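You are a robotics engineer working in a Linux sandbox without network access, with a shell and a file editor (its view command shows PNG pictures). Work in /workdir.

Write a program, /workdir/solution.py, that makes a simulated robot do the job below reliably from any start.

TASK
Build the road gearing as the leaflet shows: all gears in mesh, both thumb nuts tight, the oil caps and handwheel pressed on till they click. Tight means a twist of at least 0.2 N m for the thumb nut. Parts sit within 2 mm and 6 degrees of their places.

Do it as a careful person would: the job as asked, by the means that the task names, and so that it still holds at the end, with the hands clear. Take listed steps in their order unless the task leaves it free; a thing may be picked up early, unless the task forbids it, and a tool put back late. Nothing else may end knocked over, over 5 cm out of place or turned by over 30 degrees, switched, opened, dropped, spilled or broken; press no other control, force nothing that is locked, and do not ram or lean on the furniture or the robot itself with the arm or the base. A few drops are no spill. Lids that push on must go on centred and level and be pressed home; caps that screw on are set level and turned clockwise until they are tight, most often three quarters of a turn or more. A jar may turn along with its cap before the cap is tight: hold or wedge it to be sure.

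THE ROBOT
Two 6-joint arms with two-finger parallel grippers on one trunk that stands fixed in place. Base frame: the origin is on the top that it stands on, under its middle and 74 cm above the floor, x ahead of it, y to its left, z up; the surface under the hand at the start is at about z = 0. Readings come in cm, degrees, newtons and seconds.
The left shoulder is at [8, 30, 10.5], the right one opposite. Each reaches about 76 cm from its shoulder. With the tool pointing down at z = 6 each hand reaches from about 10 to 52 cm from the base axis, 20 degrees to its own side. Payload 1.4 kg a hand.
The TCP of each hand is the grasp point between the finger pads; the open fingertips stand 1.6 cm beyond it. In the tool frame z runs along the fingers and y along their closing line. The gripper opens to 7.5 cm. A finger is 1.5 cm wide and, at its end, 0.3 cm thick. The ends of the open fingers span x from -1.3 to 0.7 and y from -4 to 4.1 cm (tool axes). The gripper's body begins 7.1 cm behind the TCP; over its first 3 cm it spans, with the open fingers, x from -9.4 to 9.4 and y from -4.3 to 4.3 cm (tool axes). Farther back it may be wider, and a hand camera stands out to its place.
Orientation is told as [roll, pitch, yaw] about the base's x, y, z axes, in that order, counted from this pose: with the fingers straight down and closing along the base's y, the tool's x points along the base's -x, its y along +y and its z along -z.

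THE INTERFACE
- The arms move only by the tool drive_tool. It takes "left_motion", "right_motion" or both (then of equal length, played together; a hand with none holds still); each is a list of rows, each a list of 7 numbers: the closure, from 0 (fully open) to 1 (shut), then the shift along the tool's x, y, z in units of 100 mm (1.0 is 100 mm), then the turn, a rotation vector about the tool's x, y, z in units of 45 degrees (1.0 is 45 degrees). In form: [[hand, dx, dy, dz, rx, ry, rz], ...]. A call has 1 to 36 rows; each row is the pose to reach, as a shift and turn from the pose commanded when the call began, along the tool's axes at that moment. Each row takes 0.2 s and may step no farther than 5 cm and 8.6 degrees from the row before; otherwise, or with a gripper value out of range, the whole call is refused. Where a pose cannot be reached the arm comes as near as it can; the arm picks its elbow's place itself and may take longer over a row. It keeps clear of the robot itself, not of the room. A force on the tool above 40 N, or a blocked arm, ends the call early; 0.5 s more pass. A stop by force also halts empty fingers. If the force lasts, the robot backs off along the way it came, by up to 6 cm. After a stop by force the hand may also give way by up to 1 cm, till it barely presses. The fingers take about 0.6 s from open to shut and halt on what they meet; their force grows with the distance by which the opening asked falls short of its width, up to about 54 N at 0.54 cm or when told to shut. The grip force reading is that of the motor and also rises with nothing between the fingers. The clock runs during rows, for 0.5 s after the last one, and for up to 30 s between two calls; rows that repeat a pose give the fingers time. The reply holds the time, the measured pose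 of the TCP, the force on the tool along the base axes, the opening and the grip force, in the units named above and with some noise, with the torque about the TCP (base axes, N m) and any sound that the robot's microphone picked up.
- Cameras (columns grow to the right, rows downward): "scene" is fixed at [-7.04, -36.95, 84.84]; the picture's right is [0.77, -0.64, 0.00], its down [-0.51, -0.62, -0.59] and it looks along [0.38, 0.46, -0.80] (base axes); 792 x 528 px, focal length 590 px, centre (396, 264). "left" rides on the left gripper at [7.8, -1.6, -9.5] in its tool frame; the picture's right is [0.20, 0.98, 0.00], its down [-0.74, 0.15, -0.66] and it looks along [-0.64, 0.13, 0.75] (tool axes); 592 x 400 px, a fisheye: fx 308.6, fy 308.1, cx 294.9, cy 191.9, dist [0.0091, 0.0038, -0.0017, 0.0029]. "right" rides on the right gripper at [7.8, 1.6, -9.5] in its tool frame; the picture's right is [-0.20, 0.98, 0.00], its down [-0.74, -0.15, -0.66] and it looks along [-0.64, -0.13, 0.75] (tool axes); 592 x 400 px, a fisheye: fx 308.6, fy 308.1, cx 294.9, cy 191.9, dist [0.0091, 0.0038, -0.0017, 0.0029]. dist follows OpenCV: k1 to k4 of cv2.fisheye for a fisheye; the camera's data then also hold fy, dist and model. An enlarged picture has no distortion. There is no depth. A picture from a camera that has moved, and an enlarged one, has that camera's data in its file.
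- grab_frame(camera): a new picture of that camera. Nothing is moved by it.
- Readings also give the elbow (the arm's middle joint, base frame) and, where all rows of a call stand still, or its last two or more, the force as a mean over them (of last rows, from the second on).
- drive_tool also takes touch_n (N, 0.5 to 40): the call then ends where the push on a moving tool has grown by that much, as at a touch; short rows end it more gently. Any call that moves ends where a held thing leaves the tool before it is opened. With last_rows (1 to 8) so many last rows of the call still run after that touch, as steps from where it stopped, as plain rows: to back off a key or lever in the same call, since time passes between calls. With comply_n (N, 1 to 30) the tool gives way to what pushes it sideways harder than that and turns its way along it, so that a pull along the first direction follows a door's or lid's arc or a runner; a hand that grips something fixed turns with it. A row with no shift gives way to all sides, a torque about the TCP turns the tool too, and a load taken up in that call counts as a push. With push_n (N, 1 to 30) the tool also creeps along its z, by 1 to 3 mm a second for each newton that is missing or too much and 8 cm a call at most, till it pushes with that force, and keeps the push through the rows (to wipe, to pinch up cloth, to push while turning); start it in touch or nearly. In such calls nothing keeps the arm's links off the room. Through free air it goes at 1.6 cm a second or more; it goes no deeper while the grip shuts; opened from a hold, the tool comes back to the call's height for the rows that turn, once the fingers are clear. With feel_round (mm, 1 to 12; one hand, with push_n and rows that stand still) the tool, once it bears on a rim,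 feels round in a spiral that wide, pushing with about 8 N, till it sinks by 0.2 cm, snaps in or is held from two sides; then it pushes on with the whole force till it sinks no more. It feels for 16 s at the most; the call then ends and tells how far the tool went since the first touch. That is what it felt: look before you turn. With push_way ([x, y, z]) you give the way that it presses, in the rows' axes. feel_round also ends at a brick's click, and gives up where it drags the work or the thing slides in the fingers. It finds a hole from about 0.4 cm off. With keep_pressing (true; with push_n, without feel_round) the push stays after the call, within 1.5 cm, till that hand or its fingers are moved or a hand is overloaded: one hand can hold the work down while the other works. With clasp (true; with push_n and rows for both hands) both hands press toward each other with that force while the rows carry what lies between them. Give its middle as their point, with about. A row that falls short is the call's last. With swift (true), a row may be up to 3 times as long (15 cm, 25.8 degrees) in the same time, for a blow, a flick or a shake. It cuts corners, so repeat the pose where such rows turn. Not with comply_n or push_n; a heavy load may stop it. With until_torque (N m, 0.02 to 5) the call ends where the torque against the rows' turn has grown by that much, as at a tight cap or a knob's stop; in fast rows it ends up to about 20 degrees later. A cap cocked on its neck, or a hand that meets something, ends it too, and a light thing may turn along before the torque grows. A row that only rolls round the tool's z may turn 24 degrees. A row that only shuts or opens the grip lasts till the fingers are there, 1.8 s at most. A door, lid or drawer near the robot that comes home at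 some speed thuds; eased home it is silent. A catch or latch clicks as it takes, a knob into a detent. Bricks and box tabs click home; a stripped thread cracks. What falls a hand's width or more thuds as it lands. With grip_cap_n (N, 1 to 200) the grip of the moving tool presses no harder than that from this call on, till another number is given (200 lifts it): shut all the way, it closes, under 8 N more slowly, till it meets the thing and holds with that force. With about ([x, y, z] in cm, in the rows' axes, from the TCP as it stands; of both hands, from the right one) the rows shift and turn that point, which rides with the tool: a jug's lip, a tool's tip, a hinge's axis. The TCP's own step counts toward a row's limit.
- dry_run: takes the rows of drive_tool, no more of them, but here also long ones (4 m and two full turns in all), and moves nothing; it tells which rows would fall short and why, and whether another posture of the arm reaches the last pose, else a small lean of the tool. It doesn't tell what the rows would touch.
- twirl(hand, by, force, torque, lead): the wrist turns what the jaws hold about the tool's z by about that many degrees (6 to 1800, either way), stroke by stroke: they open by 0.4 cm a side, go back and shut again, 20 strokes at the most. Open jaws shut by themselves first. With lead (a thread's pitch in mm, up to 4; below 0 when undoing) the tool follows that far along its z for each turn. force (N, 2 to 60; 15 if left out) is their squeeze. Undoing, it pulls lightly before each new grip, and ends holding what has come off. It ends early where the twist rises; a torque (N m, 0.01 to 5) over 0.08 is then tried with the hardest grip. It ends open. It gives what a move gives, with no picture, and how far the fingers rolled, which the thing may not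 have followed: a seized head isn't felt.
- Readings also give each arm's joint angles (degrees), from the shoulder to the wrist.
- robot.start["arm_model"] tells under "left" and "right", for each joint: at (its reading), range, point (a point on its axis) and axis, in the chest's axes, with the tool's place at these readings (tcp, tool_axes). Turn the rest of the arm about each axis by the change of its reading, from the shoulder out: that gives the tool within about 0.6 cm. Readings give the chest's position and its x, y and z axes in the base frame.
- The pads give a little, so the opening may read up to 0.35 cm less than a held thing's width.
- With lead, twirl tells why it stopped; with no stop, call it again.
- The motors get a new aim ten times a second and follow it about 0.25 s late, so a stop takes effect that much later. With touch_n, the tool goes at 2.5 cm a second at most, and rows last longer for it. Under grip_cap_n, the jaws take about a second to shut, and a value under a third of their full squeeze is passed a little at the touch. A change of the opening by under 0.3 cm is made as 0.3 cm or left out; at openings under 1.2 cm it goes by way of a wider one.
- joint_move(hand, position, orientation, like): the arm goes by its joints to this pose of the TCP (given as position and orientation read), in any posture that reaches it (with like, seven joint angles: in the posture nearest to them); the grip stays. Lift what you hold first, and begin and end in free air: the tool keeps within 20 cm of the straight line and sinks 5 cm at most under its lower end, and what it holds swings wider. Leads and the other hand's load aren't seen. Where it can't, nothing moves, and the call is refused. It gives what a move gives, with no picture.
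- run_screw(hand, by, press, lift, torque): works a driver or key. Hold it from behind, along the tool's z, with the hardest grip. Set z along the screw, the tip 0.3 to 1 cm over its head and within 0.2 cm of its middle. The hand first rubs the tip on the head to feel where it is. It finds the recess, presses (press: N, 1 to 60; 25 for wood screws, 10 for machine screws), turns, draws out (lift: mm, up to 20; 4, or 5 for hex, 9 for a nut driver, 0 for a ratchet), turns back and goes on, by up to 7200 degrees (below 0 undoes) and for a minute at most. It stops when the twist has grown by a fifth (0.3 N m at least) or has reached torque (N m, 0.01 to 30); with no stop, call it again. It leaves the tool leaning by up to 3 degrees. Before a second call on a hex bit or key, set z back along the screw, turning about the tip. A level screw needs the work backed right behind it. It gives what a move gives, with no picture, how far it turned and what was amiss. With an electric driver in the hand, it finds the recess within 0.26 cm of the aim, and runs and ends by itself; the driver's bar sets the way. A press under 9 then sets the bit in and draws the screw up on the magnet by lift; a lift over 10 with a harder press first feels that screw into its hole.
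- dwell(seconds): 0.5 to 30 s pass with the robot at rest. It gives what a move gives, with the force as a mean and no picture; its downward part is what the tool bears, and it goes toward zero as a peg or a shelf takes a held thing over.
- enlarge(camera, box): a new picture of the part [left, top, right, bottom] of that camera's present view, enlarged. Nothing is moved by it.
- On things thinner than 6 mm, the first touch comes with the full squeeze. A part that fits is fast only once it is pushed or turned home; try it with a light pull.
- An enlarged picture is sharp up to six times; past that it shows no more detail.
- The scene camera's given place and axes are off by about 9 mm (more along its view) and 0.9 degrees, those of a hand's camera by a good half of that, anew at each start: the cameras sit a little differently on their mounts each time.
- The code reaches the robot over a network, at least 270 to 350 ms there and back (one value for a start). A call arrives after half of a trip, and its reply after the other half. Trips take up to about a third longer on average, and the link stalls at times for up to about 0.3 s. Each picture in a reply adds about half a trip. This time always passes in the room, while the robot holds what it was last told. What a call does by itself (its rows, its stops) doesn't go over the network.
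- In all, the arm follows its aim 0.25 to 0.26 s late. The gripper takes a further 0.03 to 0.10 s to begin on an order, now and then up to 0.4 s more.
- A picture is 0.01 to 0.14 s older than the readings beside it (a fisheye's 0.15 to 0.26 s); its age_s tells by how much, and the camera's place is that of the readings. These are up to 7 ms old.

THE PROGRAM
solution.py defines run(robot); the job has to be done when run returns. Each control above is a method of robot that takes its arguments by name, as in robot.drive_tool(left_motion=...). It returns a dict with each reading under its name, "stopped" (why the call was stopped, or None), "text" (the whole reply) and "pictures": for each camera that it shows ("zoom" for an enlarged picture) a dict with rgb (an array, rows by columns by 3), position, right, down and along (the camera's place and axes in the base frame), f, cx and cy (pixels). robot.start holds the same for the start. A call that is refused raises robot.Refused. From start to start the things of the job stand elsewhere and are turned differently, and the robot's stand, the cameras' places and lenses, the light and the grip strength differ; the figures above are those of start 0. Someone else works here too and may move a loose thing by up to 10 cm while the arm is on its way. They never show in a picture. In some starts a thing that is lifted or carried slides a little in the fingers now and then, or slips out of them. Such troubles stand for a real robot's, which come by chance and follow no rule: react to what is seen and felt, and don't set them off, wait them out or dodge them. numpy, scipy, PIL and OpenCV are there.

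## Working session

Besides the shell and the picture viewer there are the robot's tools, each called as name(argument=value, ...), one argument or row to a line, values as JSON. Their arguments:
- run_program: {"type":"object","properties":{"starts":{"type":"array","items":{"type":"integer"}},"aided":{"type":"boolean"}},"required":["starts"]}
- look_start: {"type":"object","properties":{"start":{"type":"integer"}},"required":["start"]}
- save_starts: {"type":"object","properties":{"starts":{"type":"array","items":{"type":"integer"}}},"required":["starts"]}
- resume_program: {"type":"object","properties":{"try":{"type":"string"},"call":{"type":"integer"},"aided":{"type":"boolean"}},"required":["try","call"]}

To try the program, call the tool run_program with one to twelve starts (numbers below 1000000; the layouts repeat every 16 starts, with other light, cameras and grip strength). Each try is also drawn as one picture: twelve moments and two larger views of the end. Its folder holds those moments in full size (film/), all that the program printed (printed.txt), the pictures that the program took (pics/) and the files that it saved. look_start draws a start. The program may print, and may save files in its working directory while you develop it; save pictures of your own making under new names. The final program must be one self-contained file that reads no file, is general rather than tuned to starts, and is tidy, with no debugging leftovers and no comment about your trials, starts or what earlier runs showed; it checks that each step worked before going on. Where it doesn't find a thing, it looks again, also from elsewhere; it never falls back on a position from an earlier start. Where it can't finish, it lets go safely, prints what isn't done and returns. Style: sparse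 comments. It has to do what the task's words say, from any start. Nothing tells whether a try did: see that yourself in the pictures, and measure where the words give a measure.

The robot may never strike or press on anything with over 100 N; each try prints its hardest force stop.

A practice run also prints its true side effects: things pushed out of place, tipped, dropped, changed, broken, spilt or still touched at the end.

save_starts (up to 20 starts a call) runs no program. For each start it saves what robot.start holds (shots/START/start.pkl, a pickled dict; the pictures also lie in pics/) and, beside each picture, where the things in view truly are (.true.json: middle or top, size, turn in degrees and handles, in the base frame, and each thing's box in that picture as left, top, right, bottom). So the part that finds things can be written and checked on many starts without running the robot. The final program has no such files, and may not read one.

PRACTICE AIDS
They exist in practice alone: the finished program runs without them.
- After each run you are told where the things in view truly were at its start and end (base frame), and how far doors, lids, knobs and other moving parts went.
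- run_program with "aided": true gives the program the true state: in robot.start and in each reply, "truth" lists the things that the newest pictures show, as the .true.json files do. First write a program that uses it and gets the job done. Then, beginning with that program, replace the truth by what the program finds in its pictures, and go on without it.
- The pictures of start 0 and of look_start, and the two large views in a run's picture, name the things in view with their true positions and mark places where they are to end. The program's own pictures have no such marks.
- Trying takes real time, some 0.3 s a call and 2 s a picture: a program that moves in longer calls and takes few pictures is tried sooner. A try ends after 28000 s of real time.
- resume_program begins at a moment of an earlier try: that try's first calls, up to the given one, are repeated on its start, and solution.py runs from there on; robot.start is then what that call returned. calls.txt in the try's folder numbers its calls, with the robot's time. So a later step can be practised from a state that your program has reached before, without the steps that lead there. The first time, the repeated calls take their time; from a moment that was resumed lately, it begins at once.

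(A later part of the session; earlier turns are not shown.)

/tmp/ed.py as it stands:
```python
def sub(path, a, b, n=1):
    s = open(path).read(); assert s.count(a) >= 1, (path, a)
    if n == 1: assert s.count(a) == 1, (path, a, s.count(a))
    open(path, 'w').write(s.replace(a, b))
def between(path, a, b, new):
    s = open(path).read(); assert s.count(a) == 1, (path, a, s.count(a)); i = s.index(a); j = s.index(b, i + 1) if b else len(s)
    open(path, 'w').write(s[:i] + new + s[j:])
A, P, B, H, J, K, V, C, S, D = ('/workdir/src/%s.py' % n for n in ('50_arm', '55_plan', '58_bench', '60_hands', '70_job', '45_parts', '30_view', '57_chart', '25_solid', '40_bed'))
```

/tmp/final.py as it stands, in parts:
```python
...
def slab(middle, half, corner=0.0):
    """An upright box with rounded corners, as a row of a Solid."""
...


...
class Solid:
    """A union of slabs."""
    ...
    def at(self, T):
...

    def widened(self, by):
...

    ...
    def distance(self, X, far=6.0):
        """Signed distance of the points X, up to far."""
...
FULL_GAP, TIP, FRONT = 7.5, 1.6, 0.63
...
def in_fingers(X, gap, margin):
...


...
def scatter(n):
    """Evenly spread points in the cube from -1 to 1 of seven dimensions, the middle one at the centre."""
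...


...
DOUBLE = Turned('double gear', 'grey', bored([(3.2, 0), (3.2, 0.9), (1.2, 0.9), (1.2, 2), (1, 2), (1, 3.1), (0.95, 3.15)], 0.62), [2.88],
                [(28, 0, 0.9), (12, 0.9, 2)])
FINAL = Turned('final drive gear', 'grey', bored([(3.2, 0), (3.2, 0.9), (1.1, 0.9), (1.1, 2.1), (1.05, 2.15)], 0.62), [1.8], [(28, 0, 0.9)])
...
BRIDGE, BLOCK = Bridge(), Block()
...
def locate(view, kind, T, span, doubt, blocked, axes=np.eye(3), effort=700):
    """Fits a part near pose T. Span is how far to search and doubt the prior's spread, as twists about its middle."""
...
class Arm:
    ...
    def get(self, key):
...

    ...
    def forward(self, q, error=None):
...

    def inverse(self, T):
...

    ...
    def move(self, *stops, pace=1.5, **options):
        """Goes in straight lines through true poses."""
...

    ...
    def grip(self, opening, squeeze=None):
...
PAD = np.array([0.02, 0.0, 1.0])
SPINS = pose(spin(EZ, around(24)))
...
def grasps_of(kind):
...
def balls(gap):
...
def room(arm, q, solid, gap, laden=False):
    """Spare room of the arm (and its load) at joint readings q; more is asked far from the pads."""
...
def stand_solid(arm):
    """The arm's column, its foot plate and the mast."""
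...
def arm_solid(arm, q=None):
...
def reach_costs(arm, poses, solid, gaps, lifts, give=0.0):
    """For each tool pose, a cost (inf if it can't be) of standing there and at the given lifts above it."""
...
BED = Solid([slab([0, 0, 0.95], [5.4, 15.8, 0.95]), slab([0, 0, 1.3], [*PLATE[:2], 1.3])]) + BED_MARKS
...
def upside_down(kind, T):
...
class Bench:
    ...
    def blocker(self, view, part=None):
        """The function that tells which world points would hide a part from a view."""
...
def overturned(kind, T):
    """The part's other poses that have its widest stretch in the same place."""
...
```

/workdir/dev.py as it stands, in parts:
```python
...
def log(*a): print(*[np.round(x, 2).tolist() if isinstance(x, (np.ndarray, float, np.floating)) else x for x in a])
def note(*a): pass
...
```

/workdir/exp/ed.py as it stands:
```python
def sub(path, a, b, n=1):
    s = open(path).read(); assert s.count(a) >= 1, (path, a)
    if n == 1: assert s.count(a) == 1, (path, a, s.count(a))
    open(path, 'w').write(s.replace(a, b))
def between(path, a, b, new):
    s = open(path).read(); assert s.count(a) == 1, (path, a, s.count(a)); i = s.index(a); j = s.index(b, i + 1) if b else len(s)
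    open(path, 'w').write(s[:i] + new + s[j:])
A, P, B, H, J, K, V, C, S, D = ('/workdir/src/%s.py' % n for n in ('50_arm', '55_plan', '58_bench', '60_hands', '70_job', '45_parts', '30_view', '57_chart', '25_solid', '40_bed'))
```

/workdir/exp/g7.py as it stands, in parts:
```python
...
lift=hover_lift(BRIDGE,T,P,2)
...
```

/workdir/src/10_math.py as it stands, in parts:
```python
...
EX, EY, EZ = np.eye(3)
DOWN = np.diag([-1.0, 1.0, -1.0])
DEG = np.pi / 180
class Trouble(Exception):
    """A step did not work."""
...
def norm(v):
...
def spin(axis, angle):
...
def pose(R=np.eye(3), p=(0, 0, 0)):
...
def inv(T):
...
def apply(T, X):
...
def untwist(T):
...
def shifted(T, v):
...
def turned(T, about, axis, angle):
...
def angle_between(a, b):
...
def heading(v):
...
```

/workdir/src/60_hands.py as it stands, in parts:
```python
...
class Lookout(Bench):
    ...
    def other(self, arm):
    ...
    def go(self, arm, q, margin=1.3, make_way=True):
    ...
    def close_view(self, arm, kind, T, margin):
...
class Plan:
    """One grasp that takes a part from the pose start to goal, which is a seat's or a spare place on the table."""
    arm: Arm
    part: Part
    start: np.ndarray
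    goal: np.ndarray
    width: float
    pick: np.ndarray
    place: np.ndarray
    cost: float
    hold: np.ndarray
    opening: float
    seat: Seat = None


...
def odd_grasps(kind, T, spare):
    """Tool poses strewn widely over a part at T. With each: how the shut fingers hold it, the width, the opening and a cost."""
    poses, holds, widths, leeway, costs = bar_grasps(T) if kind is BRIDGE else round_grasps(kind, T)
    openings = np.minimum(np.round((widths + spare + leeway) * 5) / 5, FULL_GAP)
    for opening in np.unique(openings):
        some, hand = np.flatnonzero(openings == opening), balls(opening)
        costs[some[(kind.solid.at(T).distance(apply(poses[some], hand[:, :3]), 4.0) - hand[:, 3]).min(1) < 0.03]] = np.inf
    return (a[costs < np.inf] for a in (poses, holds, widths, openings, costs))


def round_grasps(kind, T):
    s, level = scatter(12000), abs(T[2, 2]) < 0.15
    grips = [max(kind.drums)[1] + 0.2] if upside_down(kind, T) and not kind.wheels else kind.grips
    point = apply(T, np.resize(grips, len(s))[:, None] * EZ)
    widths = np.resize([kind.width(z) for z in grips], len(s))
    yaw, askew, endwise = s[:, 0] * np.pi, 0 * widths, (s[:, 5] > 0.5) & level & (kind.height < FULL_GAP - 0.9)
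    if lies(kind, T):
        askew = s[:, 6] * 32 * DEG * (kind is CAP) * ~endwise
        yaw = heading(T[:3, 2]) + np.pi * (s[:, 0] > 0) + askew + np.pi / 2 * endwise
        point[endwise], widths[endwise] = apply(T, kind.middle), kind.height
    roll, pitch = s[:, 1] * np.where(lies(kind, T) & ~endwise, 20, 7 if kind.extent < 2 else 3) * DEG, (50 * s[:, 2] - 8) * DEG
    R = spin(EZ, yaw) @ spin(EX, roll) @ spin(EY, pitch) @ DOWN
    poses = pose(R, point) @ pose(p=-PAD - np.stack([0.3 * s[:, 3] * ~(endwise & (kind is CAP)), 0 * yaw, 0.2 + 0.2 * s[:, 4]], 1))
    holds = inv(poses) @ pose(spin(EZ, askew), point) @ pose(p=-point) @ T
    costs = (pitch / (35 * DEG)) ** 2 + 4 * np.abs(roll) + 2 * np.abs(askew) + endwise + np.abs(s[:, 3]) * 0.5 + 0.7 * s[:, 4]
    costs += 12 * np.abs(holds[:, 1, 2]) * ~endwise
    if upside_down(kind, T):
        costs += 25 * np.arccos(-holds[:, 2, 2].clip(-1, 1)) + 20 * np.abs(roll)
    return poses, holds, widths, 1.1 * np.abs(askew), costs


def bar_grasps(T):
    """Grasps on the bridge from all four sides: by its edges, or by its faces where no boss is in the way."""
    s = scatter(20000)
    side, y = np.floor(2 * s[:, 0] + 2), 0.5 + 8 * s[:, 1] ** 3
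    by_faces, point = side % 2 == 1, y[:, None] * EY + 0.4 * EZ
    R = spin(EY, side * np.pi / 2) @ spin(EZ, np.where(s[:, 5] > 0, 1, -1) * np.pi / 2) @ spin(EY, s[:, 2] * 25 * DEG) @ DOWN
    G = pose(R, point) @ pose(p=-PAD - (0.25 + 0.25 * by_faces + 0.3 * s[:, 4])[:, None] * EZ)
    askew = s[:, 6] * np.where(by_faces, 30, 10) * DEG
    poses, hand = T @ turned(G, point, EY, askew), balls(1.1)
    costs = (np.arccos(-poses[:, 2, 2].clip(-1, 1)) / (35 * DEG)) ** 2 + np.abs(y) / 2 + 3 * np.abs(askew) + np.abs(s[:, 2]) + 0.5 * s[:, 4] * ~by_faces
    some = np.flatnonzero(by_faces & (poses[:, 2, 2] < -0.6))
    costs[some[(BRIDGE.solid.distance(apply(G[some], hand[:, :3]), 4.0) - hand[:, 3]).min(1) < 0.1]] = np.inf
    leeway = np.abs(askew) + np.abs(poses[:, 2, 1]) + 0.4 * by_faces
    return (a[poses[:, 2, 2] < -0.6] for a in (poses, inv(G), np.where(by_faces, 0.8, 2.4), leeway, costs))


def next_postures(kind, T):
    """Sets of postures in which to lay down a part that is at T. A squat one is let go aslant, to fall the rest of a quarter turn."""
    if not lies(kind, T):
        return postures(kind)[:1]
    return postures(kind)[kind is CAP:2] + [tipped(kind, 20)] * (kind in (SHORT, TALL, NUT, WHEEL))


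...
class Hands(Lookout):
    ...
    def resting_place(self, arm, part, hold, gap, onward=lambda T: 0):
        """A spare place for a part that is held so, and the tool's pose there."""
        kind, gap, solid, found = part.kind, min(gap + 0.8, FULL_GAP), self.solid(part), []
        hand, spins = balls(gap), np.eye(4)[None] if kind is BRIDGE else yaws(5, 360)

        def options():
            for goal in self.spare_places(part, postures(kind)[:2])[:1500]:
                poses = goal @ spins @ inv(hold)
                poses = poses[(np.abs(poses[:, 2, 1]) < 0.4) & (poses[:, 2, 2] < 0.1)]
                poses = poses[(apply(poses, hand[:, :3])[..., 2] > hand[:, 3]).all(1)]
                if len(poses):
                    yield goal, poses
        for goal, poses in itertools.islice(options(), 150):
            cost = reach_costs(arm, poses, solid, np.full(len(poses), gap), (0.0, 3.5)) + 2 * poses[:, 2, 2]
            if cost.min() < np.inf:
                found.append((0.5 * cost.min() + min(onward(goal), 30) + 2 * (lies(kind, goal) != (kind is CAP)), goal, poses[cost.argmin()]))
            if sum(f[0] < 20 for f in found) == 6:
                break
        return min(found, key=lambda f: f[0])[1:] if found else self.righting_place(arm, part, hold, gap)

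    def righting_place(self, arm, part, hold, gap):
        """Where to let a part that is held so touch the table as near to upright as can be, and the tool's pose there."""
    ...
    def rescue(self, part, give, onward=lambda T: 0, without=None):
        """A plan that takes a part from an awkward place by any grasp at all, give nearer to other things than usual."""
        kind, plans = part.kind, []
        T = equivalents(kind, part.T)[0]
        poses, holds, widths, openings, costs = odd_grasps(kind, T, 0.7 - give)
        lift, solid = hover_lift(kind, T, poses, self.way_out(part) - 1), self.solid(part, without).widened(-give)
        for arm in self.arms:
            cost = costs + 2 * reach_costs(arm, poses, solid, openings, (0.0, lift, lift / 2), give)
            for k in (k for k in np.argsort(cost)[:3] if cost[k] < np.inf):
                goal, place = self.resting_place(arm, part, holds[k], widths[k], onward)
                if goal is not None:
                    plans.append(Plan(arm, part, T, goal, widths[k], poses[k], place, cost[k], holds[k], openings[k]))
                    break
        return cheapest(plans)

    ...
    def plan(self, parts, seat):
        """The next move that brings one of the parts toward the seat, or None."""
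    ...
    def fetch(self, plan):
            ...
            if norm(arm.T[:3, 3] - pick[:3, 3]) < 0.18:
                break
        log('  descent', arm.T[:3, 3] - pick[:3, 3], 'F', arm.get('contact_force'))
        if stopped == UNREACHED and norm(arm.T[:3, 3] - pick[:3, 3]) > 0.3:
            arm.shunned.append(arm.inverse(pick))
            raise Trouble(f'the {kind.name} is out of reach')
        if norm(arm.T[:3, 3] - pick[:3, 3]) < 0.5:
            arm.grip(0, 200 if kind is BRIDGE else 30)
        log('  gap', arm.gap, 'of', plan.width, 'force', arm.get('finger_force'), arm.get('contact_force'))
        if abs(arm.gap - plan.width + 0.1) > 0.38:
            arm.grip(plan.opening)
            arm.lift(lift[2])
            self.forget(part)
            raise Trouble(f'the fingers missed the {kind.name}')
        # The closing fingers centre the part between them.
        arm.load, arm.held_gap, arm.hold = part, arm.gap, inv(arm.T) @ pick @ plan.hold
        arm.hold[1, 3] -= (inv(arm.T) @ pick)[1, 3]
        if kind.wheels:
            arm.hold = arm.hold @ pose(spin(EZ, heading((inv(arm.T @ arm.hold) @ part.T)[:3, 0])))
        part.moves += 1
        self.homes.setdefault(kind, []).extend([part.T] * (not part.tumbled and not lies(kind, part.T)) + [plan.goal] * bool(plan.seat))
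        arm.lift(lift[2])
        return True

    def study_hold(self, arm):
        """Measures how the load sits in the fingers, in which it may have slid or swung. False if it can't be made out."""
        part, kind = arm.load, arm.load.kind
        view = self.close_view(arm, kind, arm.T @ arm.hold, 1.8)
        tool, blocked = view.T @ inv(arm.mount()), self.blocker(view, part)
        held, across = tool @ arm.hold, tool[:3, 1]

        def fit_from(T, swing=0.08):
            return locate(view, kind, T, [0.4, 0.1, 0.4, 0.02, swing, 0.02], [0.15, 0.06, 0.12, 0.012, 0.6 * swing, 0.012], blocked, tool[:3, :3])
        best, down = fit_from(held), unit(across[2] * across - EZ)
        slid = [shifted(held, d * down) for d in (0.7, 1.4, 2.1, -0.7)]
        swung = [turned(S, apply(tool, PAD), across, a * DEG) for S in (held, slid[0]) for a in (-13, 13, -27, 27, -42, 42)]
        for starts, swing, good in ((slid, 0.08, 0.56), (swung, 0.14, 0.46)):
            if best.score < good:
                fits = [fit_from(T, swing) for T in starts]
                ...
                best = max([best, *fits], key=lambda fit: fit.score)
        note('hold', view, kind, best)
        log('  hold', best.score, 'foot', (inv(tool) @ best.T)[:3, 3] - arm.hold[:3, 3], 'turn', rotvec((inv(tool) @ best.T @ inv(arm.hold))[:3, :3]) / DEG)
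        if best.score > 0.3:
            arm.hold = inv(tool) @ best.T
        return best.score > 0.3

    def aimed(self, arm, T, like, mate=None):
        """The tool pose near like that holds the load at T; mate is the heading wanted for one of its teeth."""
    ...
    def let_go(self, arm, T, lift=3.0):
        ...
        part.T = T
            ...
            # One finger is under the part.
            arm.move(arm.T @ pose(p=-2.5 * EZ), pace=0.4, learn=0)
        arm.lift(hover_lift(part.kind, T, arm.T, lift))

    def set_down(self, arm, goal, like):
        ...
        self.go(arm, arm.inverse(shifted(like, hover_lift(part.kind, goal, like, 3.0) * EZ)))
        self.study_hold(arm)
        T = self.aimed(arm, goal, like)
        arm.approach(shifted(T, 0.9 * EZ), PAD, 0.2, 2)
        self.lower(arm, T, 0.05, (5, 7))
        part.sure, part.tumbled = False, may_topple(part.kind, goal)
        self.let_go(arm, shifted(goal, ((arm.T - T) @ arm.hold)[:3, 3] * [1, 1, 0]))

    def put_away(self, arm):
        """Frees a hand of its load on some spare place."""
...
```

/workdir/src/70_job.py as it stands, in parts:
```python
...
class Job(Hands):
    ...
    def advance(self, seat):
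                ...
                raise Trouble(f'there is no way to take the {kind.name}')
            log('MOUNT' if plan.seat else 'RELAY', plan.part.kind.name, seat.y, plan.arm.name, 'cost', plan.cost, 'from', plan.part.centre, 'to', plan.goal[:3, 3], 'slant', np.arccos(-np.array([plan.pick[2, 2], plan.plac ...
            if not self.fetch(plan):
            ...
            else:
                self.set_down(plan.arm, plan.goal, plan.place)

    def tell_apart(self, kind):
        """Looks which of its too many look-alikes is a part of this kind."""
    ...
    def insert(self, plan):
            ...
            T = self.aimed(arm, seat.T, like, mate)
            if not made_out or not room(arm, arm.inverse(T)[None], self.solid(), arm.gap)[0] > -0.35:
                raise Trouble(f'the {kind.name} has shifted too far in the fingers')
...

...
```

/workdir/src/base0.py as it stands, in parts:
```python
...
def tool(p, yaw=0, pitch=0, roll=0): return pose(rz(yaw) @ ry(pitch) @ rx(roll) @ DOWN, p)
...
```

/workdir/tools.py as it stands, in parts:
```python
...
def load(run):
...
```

View /workdir/v/a.png

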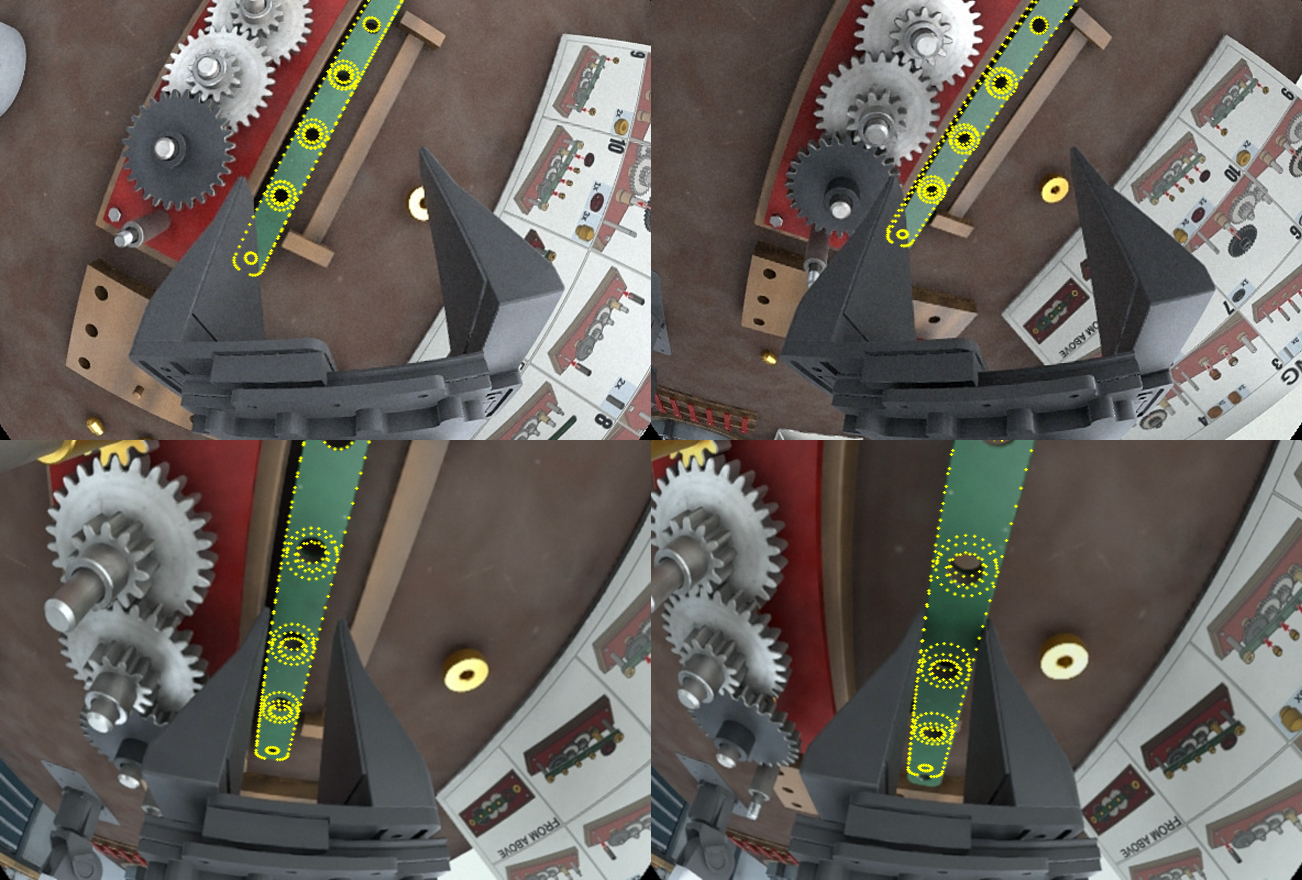

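```bash
cd /workdir && cat src/55_plan.py src/20_kin.py
```

```text
# ---------------------------------------------------------------- planning

PAD = np.array([0.02, 0.0, 1.0])
SPINS = pose(spin(EZ, around(24)))
FINGER_GUARD = np.array([[-0.6, 0, 0, 0.8], [-3.4, 0.6, -2.8, 0.9], [0.1, 0.5, -2.6, 0.9], [-5.2, 0.9, -5.3, 1.5], [0, 1.4, -5.6, 1.2],
                         [-8.7, 1.9, -6.3, 0.6]])
BODY_GUARD = np.array([[-7.7, 3.1, -7.8, 1], [-0.9, 2.7, -7.8, 1.4], [-7.4, 0.7, -8.3, 2.5], [-4.4, 0.5, -8.4, 3.3], [-5, 0, -16.6, 3]])
LENS_GUARD = np.array([[9.3, 1.4, -11.4, 0.5], [8.5, 2.3, -11.2, 0.9]])
FOOT_GUARD = np.array([0.85, 7.75, 4.8])
PAST_MAST = 102 * DEG


@dataclass(eq=False)
class Part:
    kind: object
    T: np.ndarray
    seat: object = None
    sure: bool = False
    tumbled: bool = False
    moves: int = 0

    @property
    def centre(self):
        return apply(self.T, self.kind.middle)


@dataclass(eq=False)
class Seat:
    """A part's place: its foot begins to engage at the height entry and comes to rest at z."""
    kind: object
    y: float
    z: float
    entry: float
    part: Part = None
    done: bool = False
    presses: int = 0

    @property
    def T(self):
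        return pose(p=[0, self.y, self.z])


@dataclass
class Grasps:
    """Tool poses in a part's frame, with the width held, a cost and the pitch in degrees for each."""
    G: np.ndarray
    width: np.ndarray
    cost: np.ndarray
    pitch: np.ndarray


@functools.cache
def grasps_of(kind):
    rows = []
    if kind is BRIDGE:
        for y, yaw, pitch, back in itertools.product((0.5, 3.0, -2.0), (90, -90), range(-30, 31, 6), (-0.5, -0.1, 0.3, 0.5)):
            R = tool_pose([0, 0, 0], yaw * DEG, pitch * DEG)[:3, :3]
            rows.append((pose(R, [0, y, 0.45] - R @ (PAD + back * EZ)), 2.4, abs(y - 0.5) / 2 + 2 * back + 1, pitch))
    else:
        for (k, z), pitch, back in itertools.product(enumerate(kind.grips), np.arange(-90, 91, 6), (0, 0.22, 0.42)):
            R = tool_pose([0, 0, 0], 0, pitch * DEG)[:3, :3]
            rows.append((pose(R, z * EZ - R @ (PAD + back * EZ)), kind.width(z), 0.7 * k + 2 * back, pitch))
    fits = [(kind.solid.distance(apply(G, balls(w + 0.7)[:, :3])) - balls(w + 0.7)[:, 3]).min() > 0.12 for G, w, *_ in rows]
    return Grasps(*(np.array(column) for column in zip(*itertools.compress(rows, fits))))


@functools.cache
def sized_balls(gap):
    return hand_balls(gap)


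def balls(gap):
    return sized_balls(round(float(gap), 1))


def to_segment(P, a, b):
    a, b = np.asarray(a, float)[..., None, :], np.asarray(b, float)[..., None, :]
    t = np.clip(((P - a) * (b - a)).sum(-1) / ((b - a) ** 2).sum(-1), 0, 1)
    return norm(P - a - t[..., None] * (b - a))


def to_box(P, half):
    return norm(np.maximum(np.abs(P) - half, 0))


def self_room(arm, q, gap):
    """How far the joint readings q keep the hand beyond the margin that the robot keeps to its own body."""
    half = np.concatenate([FINGER_GUARD + [0, gap / 2, 0, 0], BODY_GUARD])
    hand = np.concatenate([half, half * [1, -1, 1, 1], LENS_GUARD * [1, np.sign(arm.lens[1, 3]), 1, 1]])
    root, r, rooms = arm.root[:3, 3], np.append(hand[:, 3], np.full(9, 4.7)), []
    for Q, allowance in ((q, 0.0), (q + arm.error[:6], 0.5)):
        limbs, P = limb_points(Q), apply(joints_to_pose(Q), hand[:, :3])
        own = np.min([to_box(P + root[2] * EZ, FOOT_GUARD) - 3.2, to_box(P @ spin(EZ, Q[:, 0]) - EX, [0.6, 3.8, 0.6]) - 2.3,
                      to_segment(P, (SHOULDER + 0.4) * ring(Q[:, 0]), limbs[:, 2]) - 4.4], 0)
        P = np.concatenate([P, limbs[:, 2:]], 1) + root
        other = P - root * [1, -1, 0]
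        rest = np.min([to_box(other, FOOT_GUARD) - 3.2, corner_distance(norm(other[..., :2]) - 4.1, np.abs(other[..., 2] - root[2]) - 0.6) - 2.3,
                       corner_distance(norm(P[..., :2]) - 5.1, P[..., 2] - 5.6),
                       to_segment(P, [0.3, 0, 8.7], [-17, 0, 70]) - 3.4], 0)
        rooms += [d.min(1) + allowance for d in (own - hand[:, 3], rest - r, norm(P[:, -9:, :2]) - 8.6)]
    return np.min(rooms, 0) - arm.caution


def room(arm, q, solid, gap, laden=False):
    """Spare room of the arm (and its load) at joint readings q; more is asked far from the pads."""
    hand = balls(gap)
    if laden and arm.load:
        hand = np.concatenate([hand, np.pad(apply(arm.hold, arm.load.kind.skin), ((0, 0), (0, 1)))])
    need = hand[:, 3] + 0.08 + 0.07 * norm(hand[:, :3] - PAD) * (hand[:, 3] > 0)
    spare = (solid.distance(apply(arm.forward(q), hand[:, :3]), 8.5) - need).min(1)
    limbs = apply(arm.base(), limb_points(q + arm.error[:6]))
    return np.minimum(spare, solid.distance(limbs, 9.0).min(1) - 5.5)


def stand_solid(arm):
    """The arm's column, its foot plate and the mast."""
    x, y, z = arm.root[:3, 3]
    mast = Solid([drum(5.4, 0, 4), drum(4.6, 4, 10), rod(np.array([1, 0, 5.0]), np.array([-16, 0, 70.0]), 2.8, 0), slab([-12, 0, 68], [4, 6, 4])])
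    return (Solid([drum(4.6, -z, 2), slab([0, 0, 0.2 - z], [3.9, 10.2, 0.2])]) + mast.at(pose(p=[-x, -y, -z]))).at(arm.base())


def rod(a, b, radius, beyond):
    return pose(aligning(EZ, unit(b - a)), (a + b) / 2), np.array([radius, radius, norm(b - a) / 2 + beyond, radius])


def arm_solid(arm, q=None):
    q = arm.q if q is None else q
    true = q + arm.error[:6]
    limbs, bend = limb_points(true), true[1] + true[2]
    crook = limbs[2] + 6 * (np.sin(bend) * EZ - np.cos(bend) * ring(true[0]))
    shoulder, crook, elbow, wrist, hand, motor = apply(arm.base(), [SHOULDER * ring(true[0]), crook, *limbs[[2, 7, 9, 10]]])
    return (Solid([rod(shoulder, elbow, 4.6, 3), rod(elbow, crook, 5.8, 3.8), rod(crook, wrist, 5, 3.5), rod(wrist, hand, 5, 3),
                   rod(hand, motor, 3.8, 3.2)])
            + Solid([slab([-4.4, 0, -11.5], [5.6, 5.5, 7]), slab([-2.2, 0, -1.5], [3.2, 4.6, 3.2]),
                     slab([5, 0, -11], [5.5, 3.5, 3])]).at(arm.forward(q)))


def reach_costs(arm, poses, solid, gaps, lifts, give=0.0):
    """For each tool pose, a cost (inf if it can't be) of standing there and at the given lifts above it."""
    cost, solid = np.zeros(len(poses)), solid + arm.beside
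    for level, lift in enumerate(lifts):
        alive = np.flatnonzero(cost < np.inf)
        q = arm.inverse(pose(p=np.multiply.outer(np.broadcast_to(lift, len(poses))[alive], EZ)) @ poses[alive])
        slack = arm.slack(q)
        slack[q[:, 0] * np.sign(arm.root[1, 3]) < -PAST_MAST] = 0
        for bad in arm.shunned:
            slack[np.abs(q - bad).max(1) < 9 * DEG] = 0
        stretch = np.clip(1 - q[:, 2] / (70 * DEG), 0, 1)
        cost[alive] += np.where(slack > 3.5 * DEG, np.clip(1 - slack / (14 * DEG), 0, 1) * 0.8 + 0.5 * stretch, np.inf)
        alive, q = alive[slack > 3.5 * DEG], q[slack > 3.5 * DEG]
        for gap in np.unique(gaps[alive]):
            pick = gaps[alive] == gap
            own, spare = self_room(arm, q[pick], gap) + 2 * give, room(arm, q[pick], solid, gap)
            cost[alive[pick]] += np.where((own > 0) & (spare > 0), np.clip(1 - own / 3, 0, 1) * 1.5
                                          + np.clip(1 - spare / (0.8 if level else 0.4), 0, 1), np.inf)
    return cost


def find_route(arm, goal, solid, margin=1.3):
    """Joint readings to pass on a clear way to goal, or None. Near its ends the way may be as narrow as they are."""
    ends, gap = np.array([arm.q, goal]), max(arm.gap, arm.opening)
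    at_ends, own_at_ends, corners = room(arm, ends, solid, gap, True), self_room(arm, ends, gap), [[0, 0, 1.6], [8, 0, -10], [-9, 0, -8]]

    def clear(Q, ease):
        P = apply(arm.forward(Q), corners)
        away = np.stack([norm(P - end).max(1) for end in apply(arm.forward(ends), corners)], 1)
        need = np.minimum((at_ends - 0.15 + 0.2 * ease * away).min(1), margin * ease ** 0.5)
        own = np.minimum((own_at_ends - 0.3 + 0.15 * ease * away).min(1), 2.0 * ease ** 0.5)
        return (self_room(arm, Q, gap) > own) & (room(arm, Q, solid, gap, True) > need)

    T, rng = arm.forward(ends), np.random.default_rng(0)
    lifted = [arm.inverse(S) for d in (3, 7) for S in (shifted(T, d * EZ), T @ pose(p=-d * EZ))]
    stops = [Q - angle * DEG * np.eye(6)[1] for Q in [ends] + lifted for angle in ((10, 22, 36) if Q is ends else (0, 16))]
    share, spread = rng.uniform(-0.3, 1.3, (500, 1)).clip(0, 1), rng.uniform(0.3, 1.3, (500, 1))
    strewn = ends[0] + share * (goal - ends[0]) + spread * rng.normal([0, -14, -8, 0, 0, 0], [14, 14, 14, 25, 22, 25], (500, 6)) * DEG
    for count, ease in ((0, 1.0), (200, 1.0), (500, 0.25)):
        nodes = np.concatenate(stops + [strewn[:count]])
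        nodes = nodes[arm.slack(nodes) > DEG]
        nodes = np.concatenate([ends, nodes[clear(nodes, ease)]])
        lengths, passed = (np.abs(nodes[:, None] - nodes) * [1.5, 2, 1.5, 1, 1, 1]).max(2) + 0.1, set()
        for _ in range(400):
            before, route = dijkstra(lengths, indices=1, return_predecessors=True)[1], [0]
            while before[route[-1]] >= 0:
                route.append(before[route[-1]])
            if len(route) == 1:
                break
            for a, b in zip(route, route[1:]):
                path = joint_path(nodes[[a, b]], 2 * DEG)[1:]
                if (a, b) not in passed and not (clear(path[::4], ease).all() and clear(path, ease).all()):
                    lengths[a, b] = lengths[b, a] = np.inf
                    break
                passed.add((a, b))
            else:
                return list(nodes[route[1:]])
    return None


# ---------------------------------------------------------------- kinematics

UPPER, FORE, BEND, WRIST, SHOULDER = 26.4, 25.224, 13.76 * DEG, 7.4, 2.0
TCP = np.array([4.4, 0.0, 16.63])


def joints_to_pose(q):
    """Tool pose in the frame of the arm's first joint."""
    q0, q1, q2, q3, q4, q5 = np.moveaxis(np.asarray(q, float), -1, 0)
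    a, b = q1 + q2 - BEND, q1 + q2 + q3
    r = SHOULDER + UPPER * np.sin(q1) + FORE * np.sin(a) + WRIST * np.sin(b)
    z = UPPER * np.cos(q1) + FORE * np.cos(a) + WRIST * np.cos(b)
    R = spin(EZ, q0) @ spin(EY, b - np.pi) @ spin(EX, q4) @ spin(EZ, q5) @ DOWN
    return pose(R, np.stack([r * np.cos(q0), r * np.sin(q0), z], -1) + R @ TCP)


def pose_to_joints(T):
    W = T[..., :3, 3] - T[..., :3, :3] @ TCP
    q0 = heading(W)
    R = spin(EZ, -q0) @ T[..., :3, :3] @ DOWN
    b = np.arctan2(R[..., 0, 2], R[..., 2, 2])
    q4 = -np.arcsin(np.clip(R[..., 1, 2], -1, 1))
    q5 = np.arctan2(R[..., 1, 0], R[..., 1, 1])
    r, z = norm(W[..., :2]) - SHOULDER + WRIST * np.sin(b), W[..., 2] + WRIST * np.cos(b)
    c = (r * r + z * z - UPPER ** 2 - FORE ** 2) / (2 * UPPER * FORE)
    e = np.arccos(np.where(np.abs(c) < 1, c, np.nan))
    q1 = np.arctan2(r, z) - np.arctan2(FORE * np.sin(e), UPPER + FORE * np.cos(e))
    return np.stack([q0, q1, e + BEND, b + np.pi - q1 - e - BEND, q4, q5], -1)


def limb_points(q):
    """Points along the upper arm, the forearm and the wrist, and in the motor that stands out from the wrist."""
    q0, q1, q2, q3 = np.moveaxis(np.asarray(q, float), -1, 0)[:4]
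    out, points = ring(q0), []
    p = SHOULDER * out
    for angle, length, marks in ((q1, UPPER, (0.6, 0.8, 1)), (q1 + q2 - BEND, FORE, (0.2, 0.4, 0.6, 0.8, 1)),
                                 (q1 + q2 + q3, WRIST, (0.5, 1))):
        link = length * (np.sin(angle)[..., None] * out + np.cos(angle)[..., None] * EZ)
        points += [p + m * link for m in marks]
        p = p + link
    motor = p + 6.3 * (np.sin(angle)[..., None] * EZ - np.cos(angle)[..., None] * out)
    return np.stack(points + [motor], -2)
```

```bash
cd /workdir; sed -n 52,96p src/25_solid.py; grep -n -A8 "^def scatter\|^def turned\|^def tool_pose\|^def twist" src/10_math.py; grep -n "left the tool" runs/036_start239/log.txt | head -2; sed -n '705,716p' runs/036_start239/calls.txt | cut -c1-110; echo; sed -n '411,432p' runs/036_start225/calls.txt | cut -c1-110
```

```text
# ---------------------------------------------------------------- the hand, in the tool frame

FULL_GAP, TIP, FRONT = 7.5, 1.6, 0.63


def finger_back(z):
    return np.interp(z, [-5.4, -4.8, -3.7, -2, 0, TIP], [-9.6, -7.5, -5.6, -3.7, -1.9, -0.55])


def finger_thickness(z):
    return np.interp(z, [-4.8, -3.5, -1.18, 1.5], [2.25, 1.75, 0.772, 0.29])


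def in_fingers(X, gap, margin):
    x, y, z = X[..., 0], np.abs(X[..., 1]) - gap / 2, X[..., 2]
    return ((z < TIP + margin) & (x < FRONT + margin) & (x > finger_back(z) - margin)
            & ((y > -margin) | (z < -6.3)) & (y < finger_thickness(z) + margin))


def hand_hulls(gap):
    """Convex pieces that cover what the hand's camera sees of the hand."""
    for side in (-1, 1):
        for levels in ((TIP, -1.2), (-1.2, -3.7), (-3.7, -5.4, -6.6)):
            yield np.array([[x, side * (gap / 2 + t), z] for z in levels
                            for x in (FRONT, finger_back(z)) for t in (0, finger_thickness(z))])
    yield grid([-9.6, 1.0], np.linspace(-6.5, 6.5, 5), [-6.3, -9.0])


def hand_balls(gap):
    """Rows of x, y, z and radius that fill the fingers, the gripper's body and the camera."""
    balls = []
    for z in (1.45, 1.0, 0.5, 0.0, -0.6, -1.3, -2.1, -3.0, -4.0, -5.0, -6.0):
        r = finger_thickness(z) / 2
        a, b = finger_back(z + 0.7 * r) + r, FRONT - r
        xs = np.linspace(a, b, int((b - a) / max(0.45, 1.4 * r)) + 2)
        balls.append(grid(xs, [-gap / 2 - r, gap / 2 + r], [z], [r]))
    balls.append(grid(np.linspace(-8.4, -0.6, 5), np.linspace(-3.2, 3.2, 4), [-7.9], [1.4]))
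    balls.append(grid([-4.4], [0], [-11.5, -14, -17], [3.6]))
    balls.append(grid([1, 3, 5], [0], [-11.5], [1.6]))
    balls.append(grid([8.3], [-1.3, 1.3], [-10.2], [2.0]))
    return np.concatenate(balls)


73:def twist(d):
74-    d = np.asarray(d, float)
75-    return pose(rot(d[..., 3:]), d[..., :3])
76-
77-
78-def untwist(T):
79-    return np.concatenate([T[..., :3, 3], rotvec(T[..., :3, :3])], -1)
80-
81-
--
86:def turned(T, about, axis, angle):
87-    return pose(p=about) @ pose(spin(axis, angle)) @ pose(p=-np.asarray(about, float)) @ T
88-
89-
90-def aligning(a, b):
91-    c = np.cross(a, b)
92-    s = norm(c)
93-    if s < 1e-9:
94-        return np.eye(3) if np.dot(a, b) > 0 else spin(unit(np.cross(a, [0.6, 0.8, 0.0])), np.pi)
--
122:def tool_pose(p, yaw, pitch=0.0):
123-    """Fingers down, then pitched about their closing line (below 0: the camera goes lower)."""
124-    return pose(spin(EZ, yaw) @ spin(EY, pitch) @ DOWN, p)
125-
126-
626:  stopped: stopped in row 7 (right hand): the held thing left the tool; the commanded pose is now the measured one [-0.4, 0.1, -0.2]
804:  stopped: stopped in row 7 (right hand): the held thing left the tool; the commanded pose is now the measured one [5.4, 2.1, 1.5]
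705 1599.3 s enlarge
706 1604.2 s drive_tool
707 1604.5 s enlarge
708 1606.1 s drive_tool
709 1608.0 s drive_tool
710 1610.2 s drive_tool
711 1612.0 s drive_tool
712 1614.3 s drive_tool
713 1617.2 s drive_tool
714 1618.6 s drive_tool
715 1620.0 s drive_tool
716 1622.1 s drive_tool

411 769.7 s enlarge
412 774.3 s drive_tool
413 774.7 s grab_frame
414 782.5 s drive_tool
415 784.9 s drive_tool
416 790.6 s drive_tool
417 791.0 s grab_frame
418 793.0 s drive_tool
419 794.5 s drive_tool
420 795.7 s drive_tool
421 797.8 s drive_tool
422 800.0 s drive_tool
423 801.5 s drive_tool
424 803.9 s drive_tool
425 806.5 s drive_tool
426 807.7 s drive_tool
427 809.1 s drive_tool
428 811.2 s drive_tool
429 812.9 s drive_tool
430 813.2 s grab_frame
431 813.7 s grab_frame
432 819.6 s drive_tool
```

```bash
cd /workdir && ./py - <<'EOF'
from ed import *
sub(P,'''                     slab([5, 0, -11], [5.5, 3.5, 3])]).at(arm.forward(q)))
''','''                     slab([5, 0, -11], [5.5, 3.5, 3])]).at(arm.forward(q))
            + (arm.load.kind.solid.at(arm.forward(q) @ arm.hold) if arm.load else Solid([])))
''')
sub(H,'''    """One grasp that takes a part from the pose start to goal, which is a seat's or a spare place on the table."""''',
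      '''    """One grasp that takes a part from the pose start to goal: a seat's, a spare place on the table, or None for the other hand."""''')
sub(H,'''    poses, holds, widths, leeway, costs = bar_grasps(T) if kind is BRIDGE else round_grasps(kind, T)
''','''    strewn = bar_grasps if kind is BRIDGE else rim_grasps if kind in (DOUBLE, FINAL) and T[2, 2] < 0.3 else round_grasps
    poses, holds, widths, leeway, costs = strewn(kind, T)
''')
sub(H,'''    if upside_down(kind, T):
        costs += 25 * np.arccos(-holds[:, 2, 2].clip(-1, 1)) + 20 * np.abs(roll)
''','')
sub(H,'''def bar_grasps(T):
''','''def rim_grasps(kind, T):
    """Grasps on a gear's large wheel by its faces. The shutting fingers tip the gear their way."""
    s = scatter(20000)
    point, spins = np.array([3.25, 0, 0.45]), pose(spin(EZ, s[:, 0] * np.pi))
    R = spin(EY, np.pi / 2) @ spin(EZ, np.where(s[:, 1] > 0, 1, -1) * np.pi / 2) @ DOWN
    G, askew = pose(R, point) @ pose(p=-PAD - 0.2 * s[:, 2:3] * EZ), s[:, 3] * 30 * DEG
    poses = T @ spins @ turned(G, point, EY, askew)
    costs = (np.arccos(-poses[:, 2, 2].clip(-1, 1)) / (35 * DEG)) ** 2 + 8 * np.abs(askew) + s[:, 2]
    return (a[poses[:, 2, 2] < -0.3] for a in (poses, inv(spins @ G), 0.9 + 0 * askew, 0.2 + 1.5 * np.abs(askew), costs))


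def bar_grasps(kind, T):
''')
sub(H,'''(BRIDGE.solid.distance(apply(G[some], hand''','''(kind.solid.distance(apply(G[some], hand''')
sub(H,'''def next_postures(kind, T):
''','''def to_pass_on(part, hold):
    """Whether it takes the other hand to get a part that is held so the right way up."""
    kind = part.kind
    return part.moves < 5 and not kind.two_ended and (hold[2, 2] > 0.5 or kind.extent > 3 and abs(hold[1, 2]) > 0.7)


def counter_grasps(arm):
    """The other hand's grasps on an arm's load, in the part's frame, that keep farthest from the fingers on it; and the width held."""
    kind = arm.load.kind
    grasps, fingers = grasps_of(kind), np.concatenate([balls(arm.gap), balls(min(arm.gap + 1.6, FULL_GAP))])
    plain = grasps.G[(np.abs(grasps.pitch) <= 12) & (grasps.cost < grasps.cost.min() + 0.5)]
    G = ((pose(p=np.outer([-4.5, 4.5], EY)) if kind is BRIDGE else SPINS)[:, None] @ plain).reshape(-1, 4, 4)
    width = grasps.width[grasps.cost.argmin()]
    hand = np.concatenate([balls(width), balls(min(width + 1.8, FULL_GAP))])
    apart = np.array([(norm(apply(arm.hold @ g, hand[:, None, :3]) - fingers[:, :3]) - hand[:, 3:] - fingers[:, 3]).min() for g in G])
    return G[apart > max(0.3, min(apart.max() - 0.2, 2.0))], width


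def drawn_back(T, by):
    return T @ pose(p=-by * EZ)


def next_postures(kind, T):
''')
sub(H,'''        return min(found, key=lambda f: f[0])[1:] if found else self.righting_place(arm, part, hold, gap)
''','''        if found:
            return min(found, key=lambda f: f[0])[1:]
        return (None, None) if to_pass_on(part, hold) else self.righting_place(arm, part, hold, gap)
''')
sub(H,'''                if goal is not None:
                    plans.append(''','''                if goal is not None or to_pass_on(part, holds[k]):
                    plans.append(''')
sub(H,'''        log('  gap', arm.gap, 'of', plan.width, 'force', arm.get('finger_force'), arm.get('contact_force'))
''','''        off = inv(arm.T) @ pick
        if plan.goal is None and not arm.opening:
            arm.lift(1.5)
        log('  gap', arm.gap, 'of', plan.width, 'force', arm.get('finger_force'), arm.get('contact_force'))
''')
sub(H,'''        arm.load, arm.held_gap, arm.hold = part, arm.gap, inv(arm.T) @ pick @ plan.hold
        arm.hold[1, 3] -= (inv(arm.T) @ pick)[1, 3]
        if kind.wheels:
            arm.hold = arm.hold @ pose(spin(EZ, heading((inv(arm.T @ arm.hold) @ part.T)[:3, 0])))
''','''        arm.load, arm.held_gap, arm.hold = part, arm.gap, shifted(off @ plan.hold, -off[1, 3] * EY)
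        if kind.wheels:
            arm.hold = arm.hold @ pose(spin(EZ, heading((inv(pick @ plan.hold) @ part.T)[:3, 0])))
''')
sub(H,'''        note('hold', view, kind, best)
''','''        if kind is BRIDGE and (best.score < 0.44 or arm.hold[2, 2] > 0.5):
            # Its plain face fits either side fairly, its face with the bosses only the right one.
            best = max([best, *map(fit_from, overturned(kind, best.T))], key=lambda fit: fit.score - 0.11 * (fit.T[:3, 2] @ tool[:3, 2] > 0.5))
        note('hold', view, kind, best)
''')
sub(H,'''            arm.move(arm.T @ pose(p=-2.5 * EZ), pace=0.4, learn=0)
''','''            arm.move(drawn_back(arm.T, 2.5), pace=0.4, learn=0)
''')
sub(H,'''        self.study_hold(arm)
        T = self.aimed(arm, goal, like)
''','''        self.study_hold(arm)
        if angle_between((like @ arm.hold)[:3, 2], goal[:3, 2]) > np.pi / 2:
            raise Trouble(f'the {part.kind.name} is upside down')
        T = self.aimed(arm, goal, like)
''')
between(H,'''    def put_away(self, arm):''',None,'''    def meeting(self, giver, taker, grasps, opening):
        """A pose in the air at which the taker can reach the giver's load by one of these grasps, and that grasp."""
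        s, solid = scatter(40000), self.solid()
        R = spin(EZ, s[:, 3] * np.pi) @ spin(EY, np.arccos(s[:, 4])) @ spin(EZ, s[:, 5] * np.pi)
        T = giver.station @ pose(R, s[:, :3] * [10, 26, 8] + [31, 0, 19]) @ pose(p=-giver.load.kind.middle)
        G, cost = np.resize(grasps, T.shape), T[:, 2, 3] / 5 + np.clip(1 - BED.distance(T[:, :3, 3] * [1, 1, 0], 6.0) / 6, 0, 1)
        for arm, grasp, gap, back in ((giver, inv(giver.hold), giver.gap, 0), (taker, None, opening, 0),
                                      (giver, inv(giver.hold), giver.gap, 7), (taker, None, opening, 8)):
            poses = drawn_back(T @ (G if grasp is None else grasp), back)
            cost = cost + reach_costs(arm, poses, solid.widened(2.0), np.full(len(T), gap), (0.0,)) + poses[:, 2, 2].clip(0)
            T, G, cost = (a[cost < np.inf] for a in (T, G, cost))
        for k in np.argsort(cost)[:200]:
            given, taken = giver.inverse(T[k] @ inv(giver.hold)), taker.inverse(drawn_back(T[k] @ G[k], 7))
            if (room(giver, given[None], solid + stand_solid(taker), giver.gap, True)[0] > 3
                    and room(taker, taken[None], arm_solid(giver, given), opening)[0] > 1.5):
                return T[k], G[k]
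        raise Trouble('the hands cannot meet')

    def spot(self, taker, giver, T, reach):
        """Where the giver's load, expected within reach of T, is for the other hand."""
        kind = giver.load.kind
        view = self.close_view(taker, kind, T, reach + 1.5)
        own, tilt = self.blocker(view), np.array([1, 1, 1 if kind is BRIDGE else 0.01]) * (0.02 + 0.03 * reach)
        fit = locate(view, kind, T, [reach] * 3 + [*tilt], [0.6 * reach] * 3 + [*tilt],
                     lambda X: own(X) | in_fingers(apply(giver.hold @ inv(T), X), giver.gap, 0.05), T[:3, :3], int(700 + 2500 * reach))
        note('spot', view, kind, fit)
        log('  spot', fit.score, untwist(inv(T) @ fit.T) / [1, 1, 1, DEG, DEG, DEG])
        if fit.score < 0.3:
            raise Trouble(f'the {taker.name} hand cannot make out the {kind.name}')
        return fit.T

    def hand_over(self, giver):
        """Passes the giver's load to the other hand, which takes it from its upper side."""
        taker, part = self.other(giver), giver.load
        part.moves += 1
        grasps, width = counter_grasps(giver)
        if not len(grasps):
            raise Trouble(f'there is no room for two hands on the {part.kind.name}')
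        T, G = self.meeting(giver, taker, grasps, min(width + 1.8, FULL_GAP))
        log('PASS', part.kind.name, giver.name, 'at', T[:3, 3], 'axis', T[:3, 2], 'grasps', len(grasps), 't', self.robot.t)
        self.go(giver, giver.inverse(T @ inv(giver.hold)))
        T, taker.opening = giver.T @ giver.hold, min(width + 1.8, FULL_GAP)
        self.go(taker, taker.inverse(drawn_back(T @ G, 7)), make_way=False)
        try:
            for reach, back in ((2.2, 4.0), (0.9, 2.2), (0.4, 0), (0.3, 0)):
                T = self.spot(taker, giver, T, reach)
                if taker.move(drawn_back(T @ G, back), pace=0.6, learn=0.7, rest=2):
                    raise Trouble(f'the {taker.name} hand cannot get to the {part.kind.name}')
                log('  near', (inv(T @ G) @ taker.T)[:3, 3])
            hold = inv(taker.T) @ T
            taker.grip(0, 200 if part.kind is BRIDGE else 30)
            log('  gap', taker.gap, 'of', width, giver.gap)
            if abs(taker.gap - width + 0.1) > 0.38:
                raise Trouble(f'the fingers missed the {part.kind.name}')
            giver.load, taker.load, taker.held_gap, taker.hold = None, part, taker.gap, shifted(hold, -(hold @ G)[1, 3] * EY)
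        finally:
            free = taker if giver.load else giver
            free.grip(max(free.gap + 1.6, free.opening) if free.opening == 0 else free.opening)
            free.move(drawn_back(free.T, 6), pace=0.8, learn=0)

    def put_away(self, arm):
        """Frees a hand of its load, on some spare place or into the other hand."""
        self.study_hold(arm)
        goal, place = self.resting_place(arm, arm.load, arm.hold, arm.gap)
        if goal is not None:
            self.set_down(arm, goal, place)
        elif to_pass_on(arm.load, arm.hold):
            self.hand_over(arm)
        else:
            raise Trouble(f'there is no place for the {arm.load.kind.name}')

''')
sub(H,'''            free.grip(max(free.gap + 1.6, free.opening) if free.opening == 0 else free.opening)
''','''            free.grip(free.opening or free.gap + 1.6)
''')
sub(J,'''            else:
                self.set_down(plan.arm, plan.goal, plan.place)
''','''            elif plan.goal is not None:
                self.set_down(plan.arm, plan.goal, plan.place)
''')
sub(J,'''            log('MOUNT' if plan.seat else 'RELAY', plan.part.kind.name, seat.y, plan.arm.name, 'cost', plan.cost, 'from', plan.part.centre, 'to', plan.goal[:3, 3], 'slant', np.arccos(-np.array([plan.pick[2, 2], plan.place[2, 2]]).clip(-1, 1)) / DEG, 't', self.robot.t)''',
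'''            log('MOUNT' if plan.seat else 'RELAY', plan.part.kind.name, seat.y, plan.arm.name, 'cost', plan.cost, 'from', plan.part.centre, 'to', plan.goal if plan.goal is None else plan.goal[:3, 3], 'slant', np.arccos(-np.array([S[2, 2] for S in (plan.pick, plan.place) if S is not None]).clip(-1, 1)) / DEG, 't', self.robot.t)''')
sub(J,'''            if not made_out or not room(''','''            if not made_out or arm.hold[2, 2] > 0.5 or not room(''')
EOF
grep -n -A6 "def scatter" src/10_math.py; grep -n -A8 "^def apply" src/10_math.py; tail -5 src/60_hands.py; cat exp/g7.py | head -20; cat exp/dev.py | head -20
```

```text
66:def apply(T, X):
67-    X = np.asarray(X, float)
68-    if X.ndim == 1:
69-        return T[..., :3, :3] @ X + T[..., :3, 3]
70-    return X @ np.swapaxes(T[..., :3, :3], -1, -2) + T[..., None, :3, 3]
71-
72-
73-def twist(d):
74-    d = np.asarray(d, float)
        elif to_pass_on(arm.load, arm.hold):
            self.hand_over(arm)
        else:
            raise Trouble(f'there is no place for the {arm.load.kind.name}')

import sys, time
sys.path.insert(0,'/workdir/exp')
from rs import *
job=state('029_start232',11); part=job.loose(BRIDGE)[0]; seat=job.seats[11]
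for name,T in dict(side=pose(spin(EZ,.05)@spin(EY,np.pi/2),[7.2,-.6,1.2]), side2=pose(spin(EZ,-.6)@spin(EY,-np.pi/2),[-9.7,2.2,1.2]), down=pose(spin(EZ,.05)@spin(EY,np.pi),[-10,0,1.48]), lean=pose(spin(EZ,.05)@spin(EY,.8),[6.3,0,1])).items():
    part.T=T; part.sure=True; t=time.time(); p=job.plan([part],seat)
    print(name, round(time.time()-t,1), p and (p.arm.name, p.part.kind.name, p.width, p.opening, round(p.cost,1), 'pick z',p.pick[:3,2].round(2),'place z',p.place[:3,2].round(2),'goal',p.goal[:3,3].round(1),np.arccos(p.goal[2,2])//DEG, apply(p.goal,BRIDGE.skin)[:,2].min().round(1), inv(p.hold)[:3,3].round(1)))
T=pose(spin(EZ,.05)@spin(EY,np.pi/2),[7.2,-.6,1.2]); part.T=T
P,h,w,l,c=bar_grasps(T); print(len(P),(c<np.inf).sum(),np.unique(w,return_counts=True))
P,h,w,o,c=odd_grasps(BRIDGE,T,.7); print(len(P),np.sort(c)[:5].round(1), inv(h)[np.argsort(c)[:3],:3,3].round(2),o[np.argsort(c)[:3]])
lift=hover_lift(BRIDGE,T,P,2)
for arm in job.arms:
    r=reach_costs(arm,P,job.solid(part),o,(0.,lift,lift/2)); k=np.argmin(r+c); print((r<np.inf).sum()); 
    if r[k]<np.inf: print(job.resting_place(arm,part,h[k],w[k]))cat: exp/dev.py: No such file or directory
```

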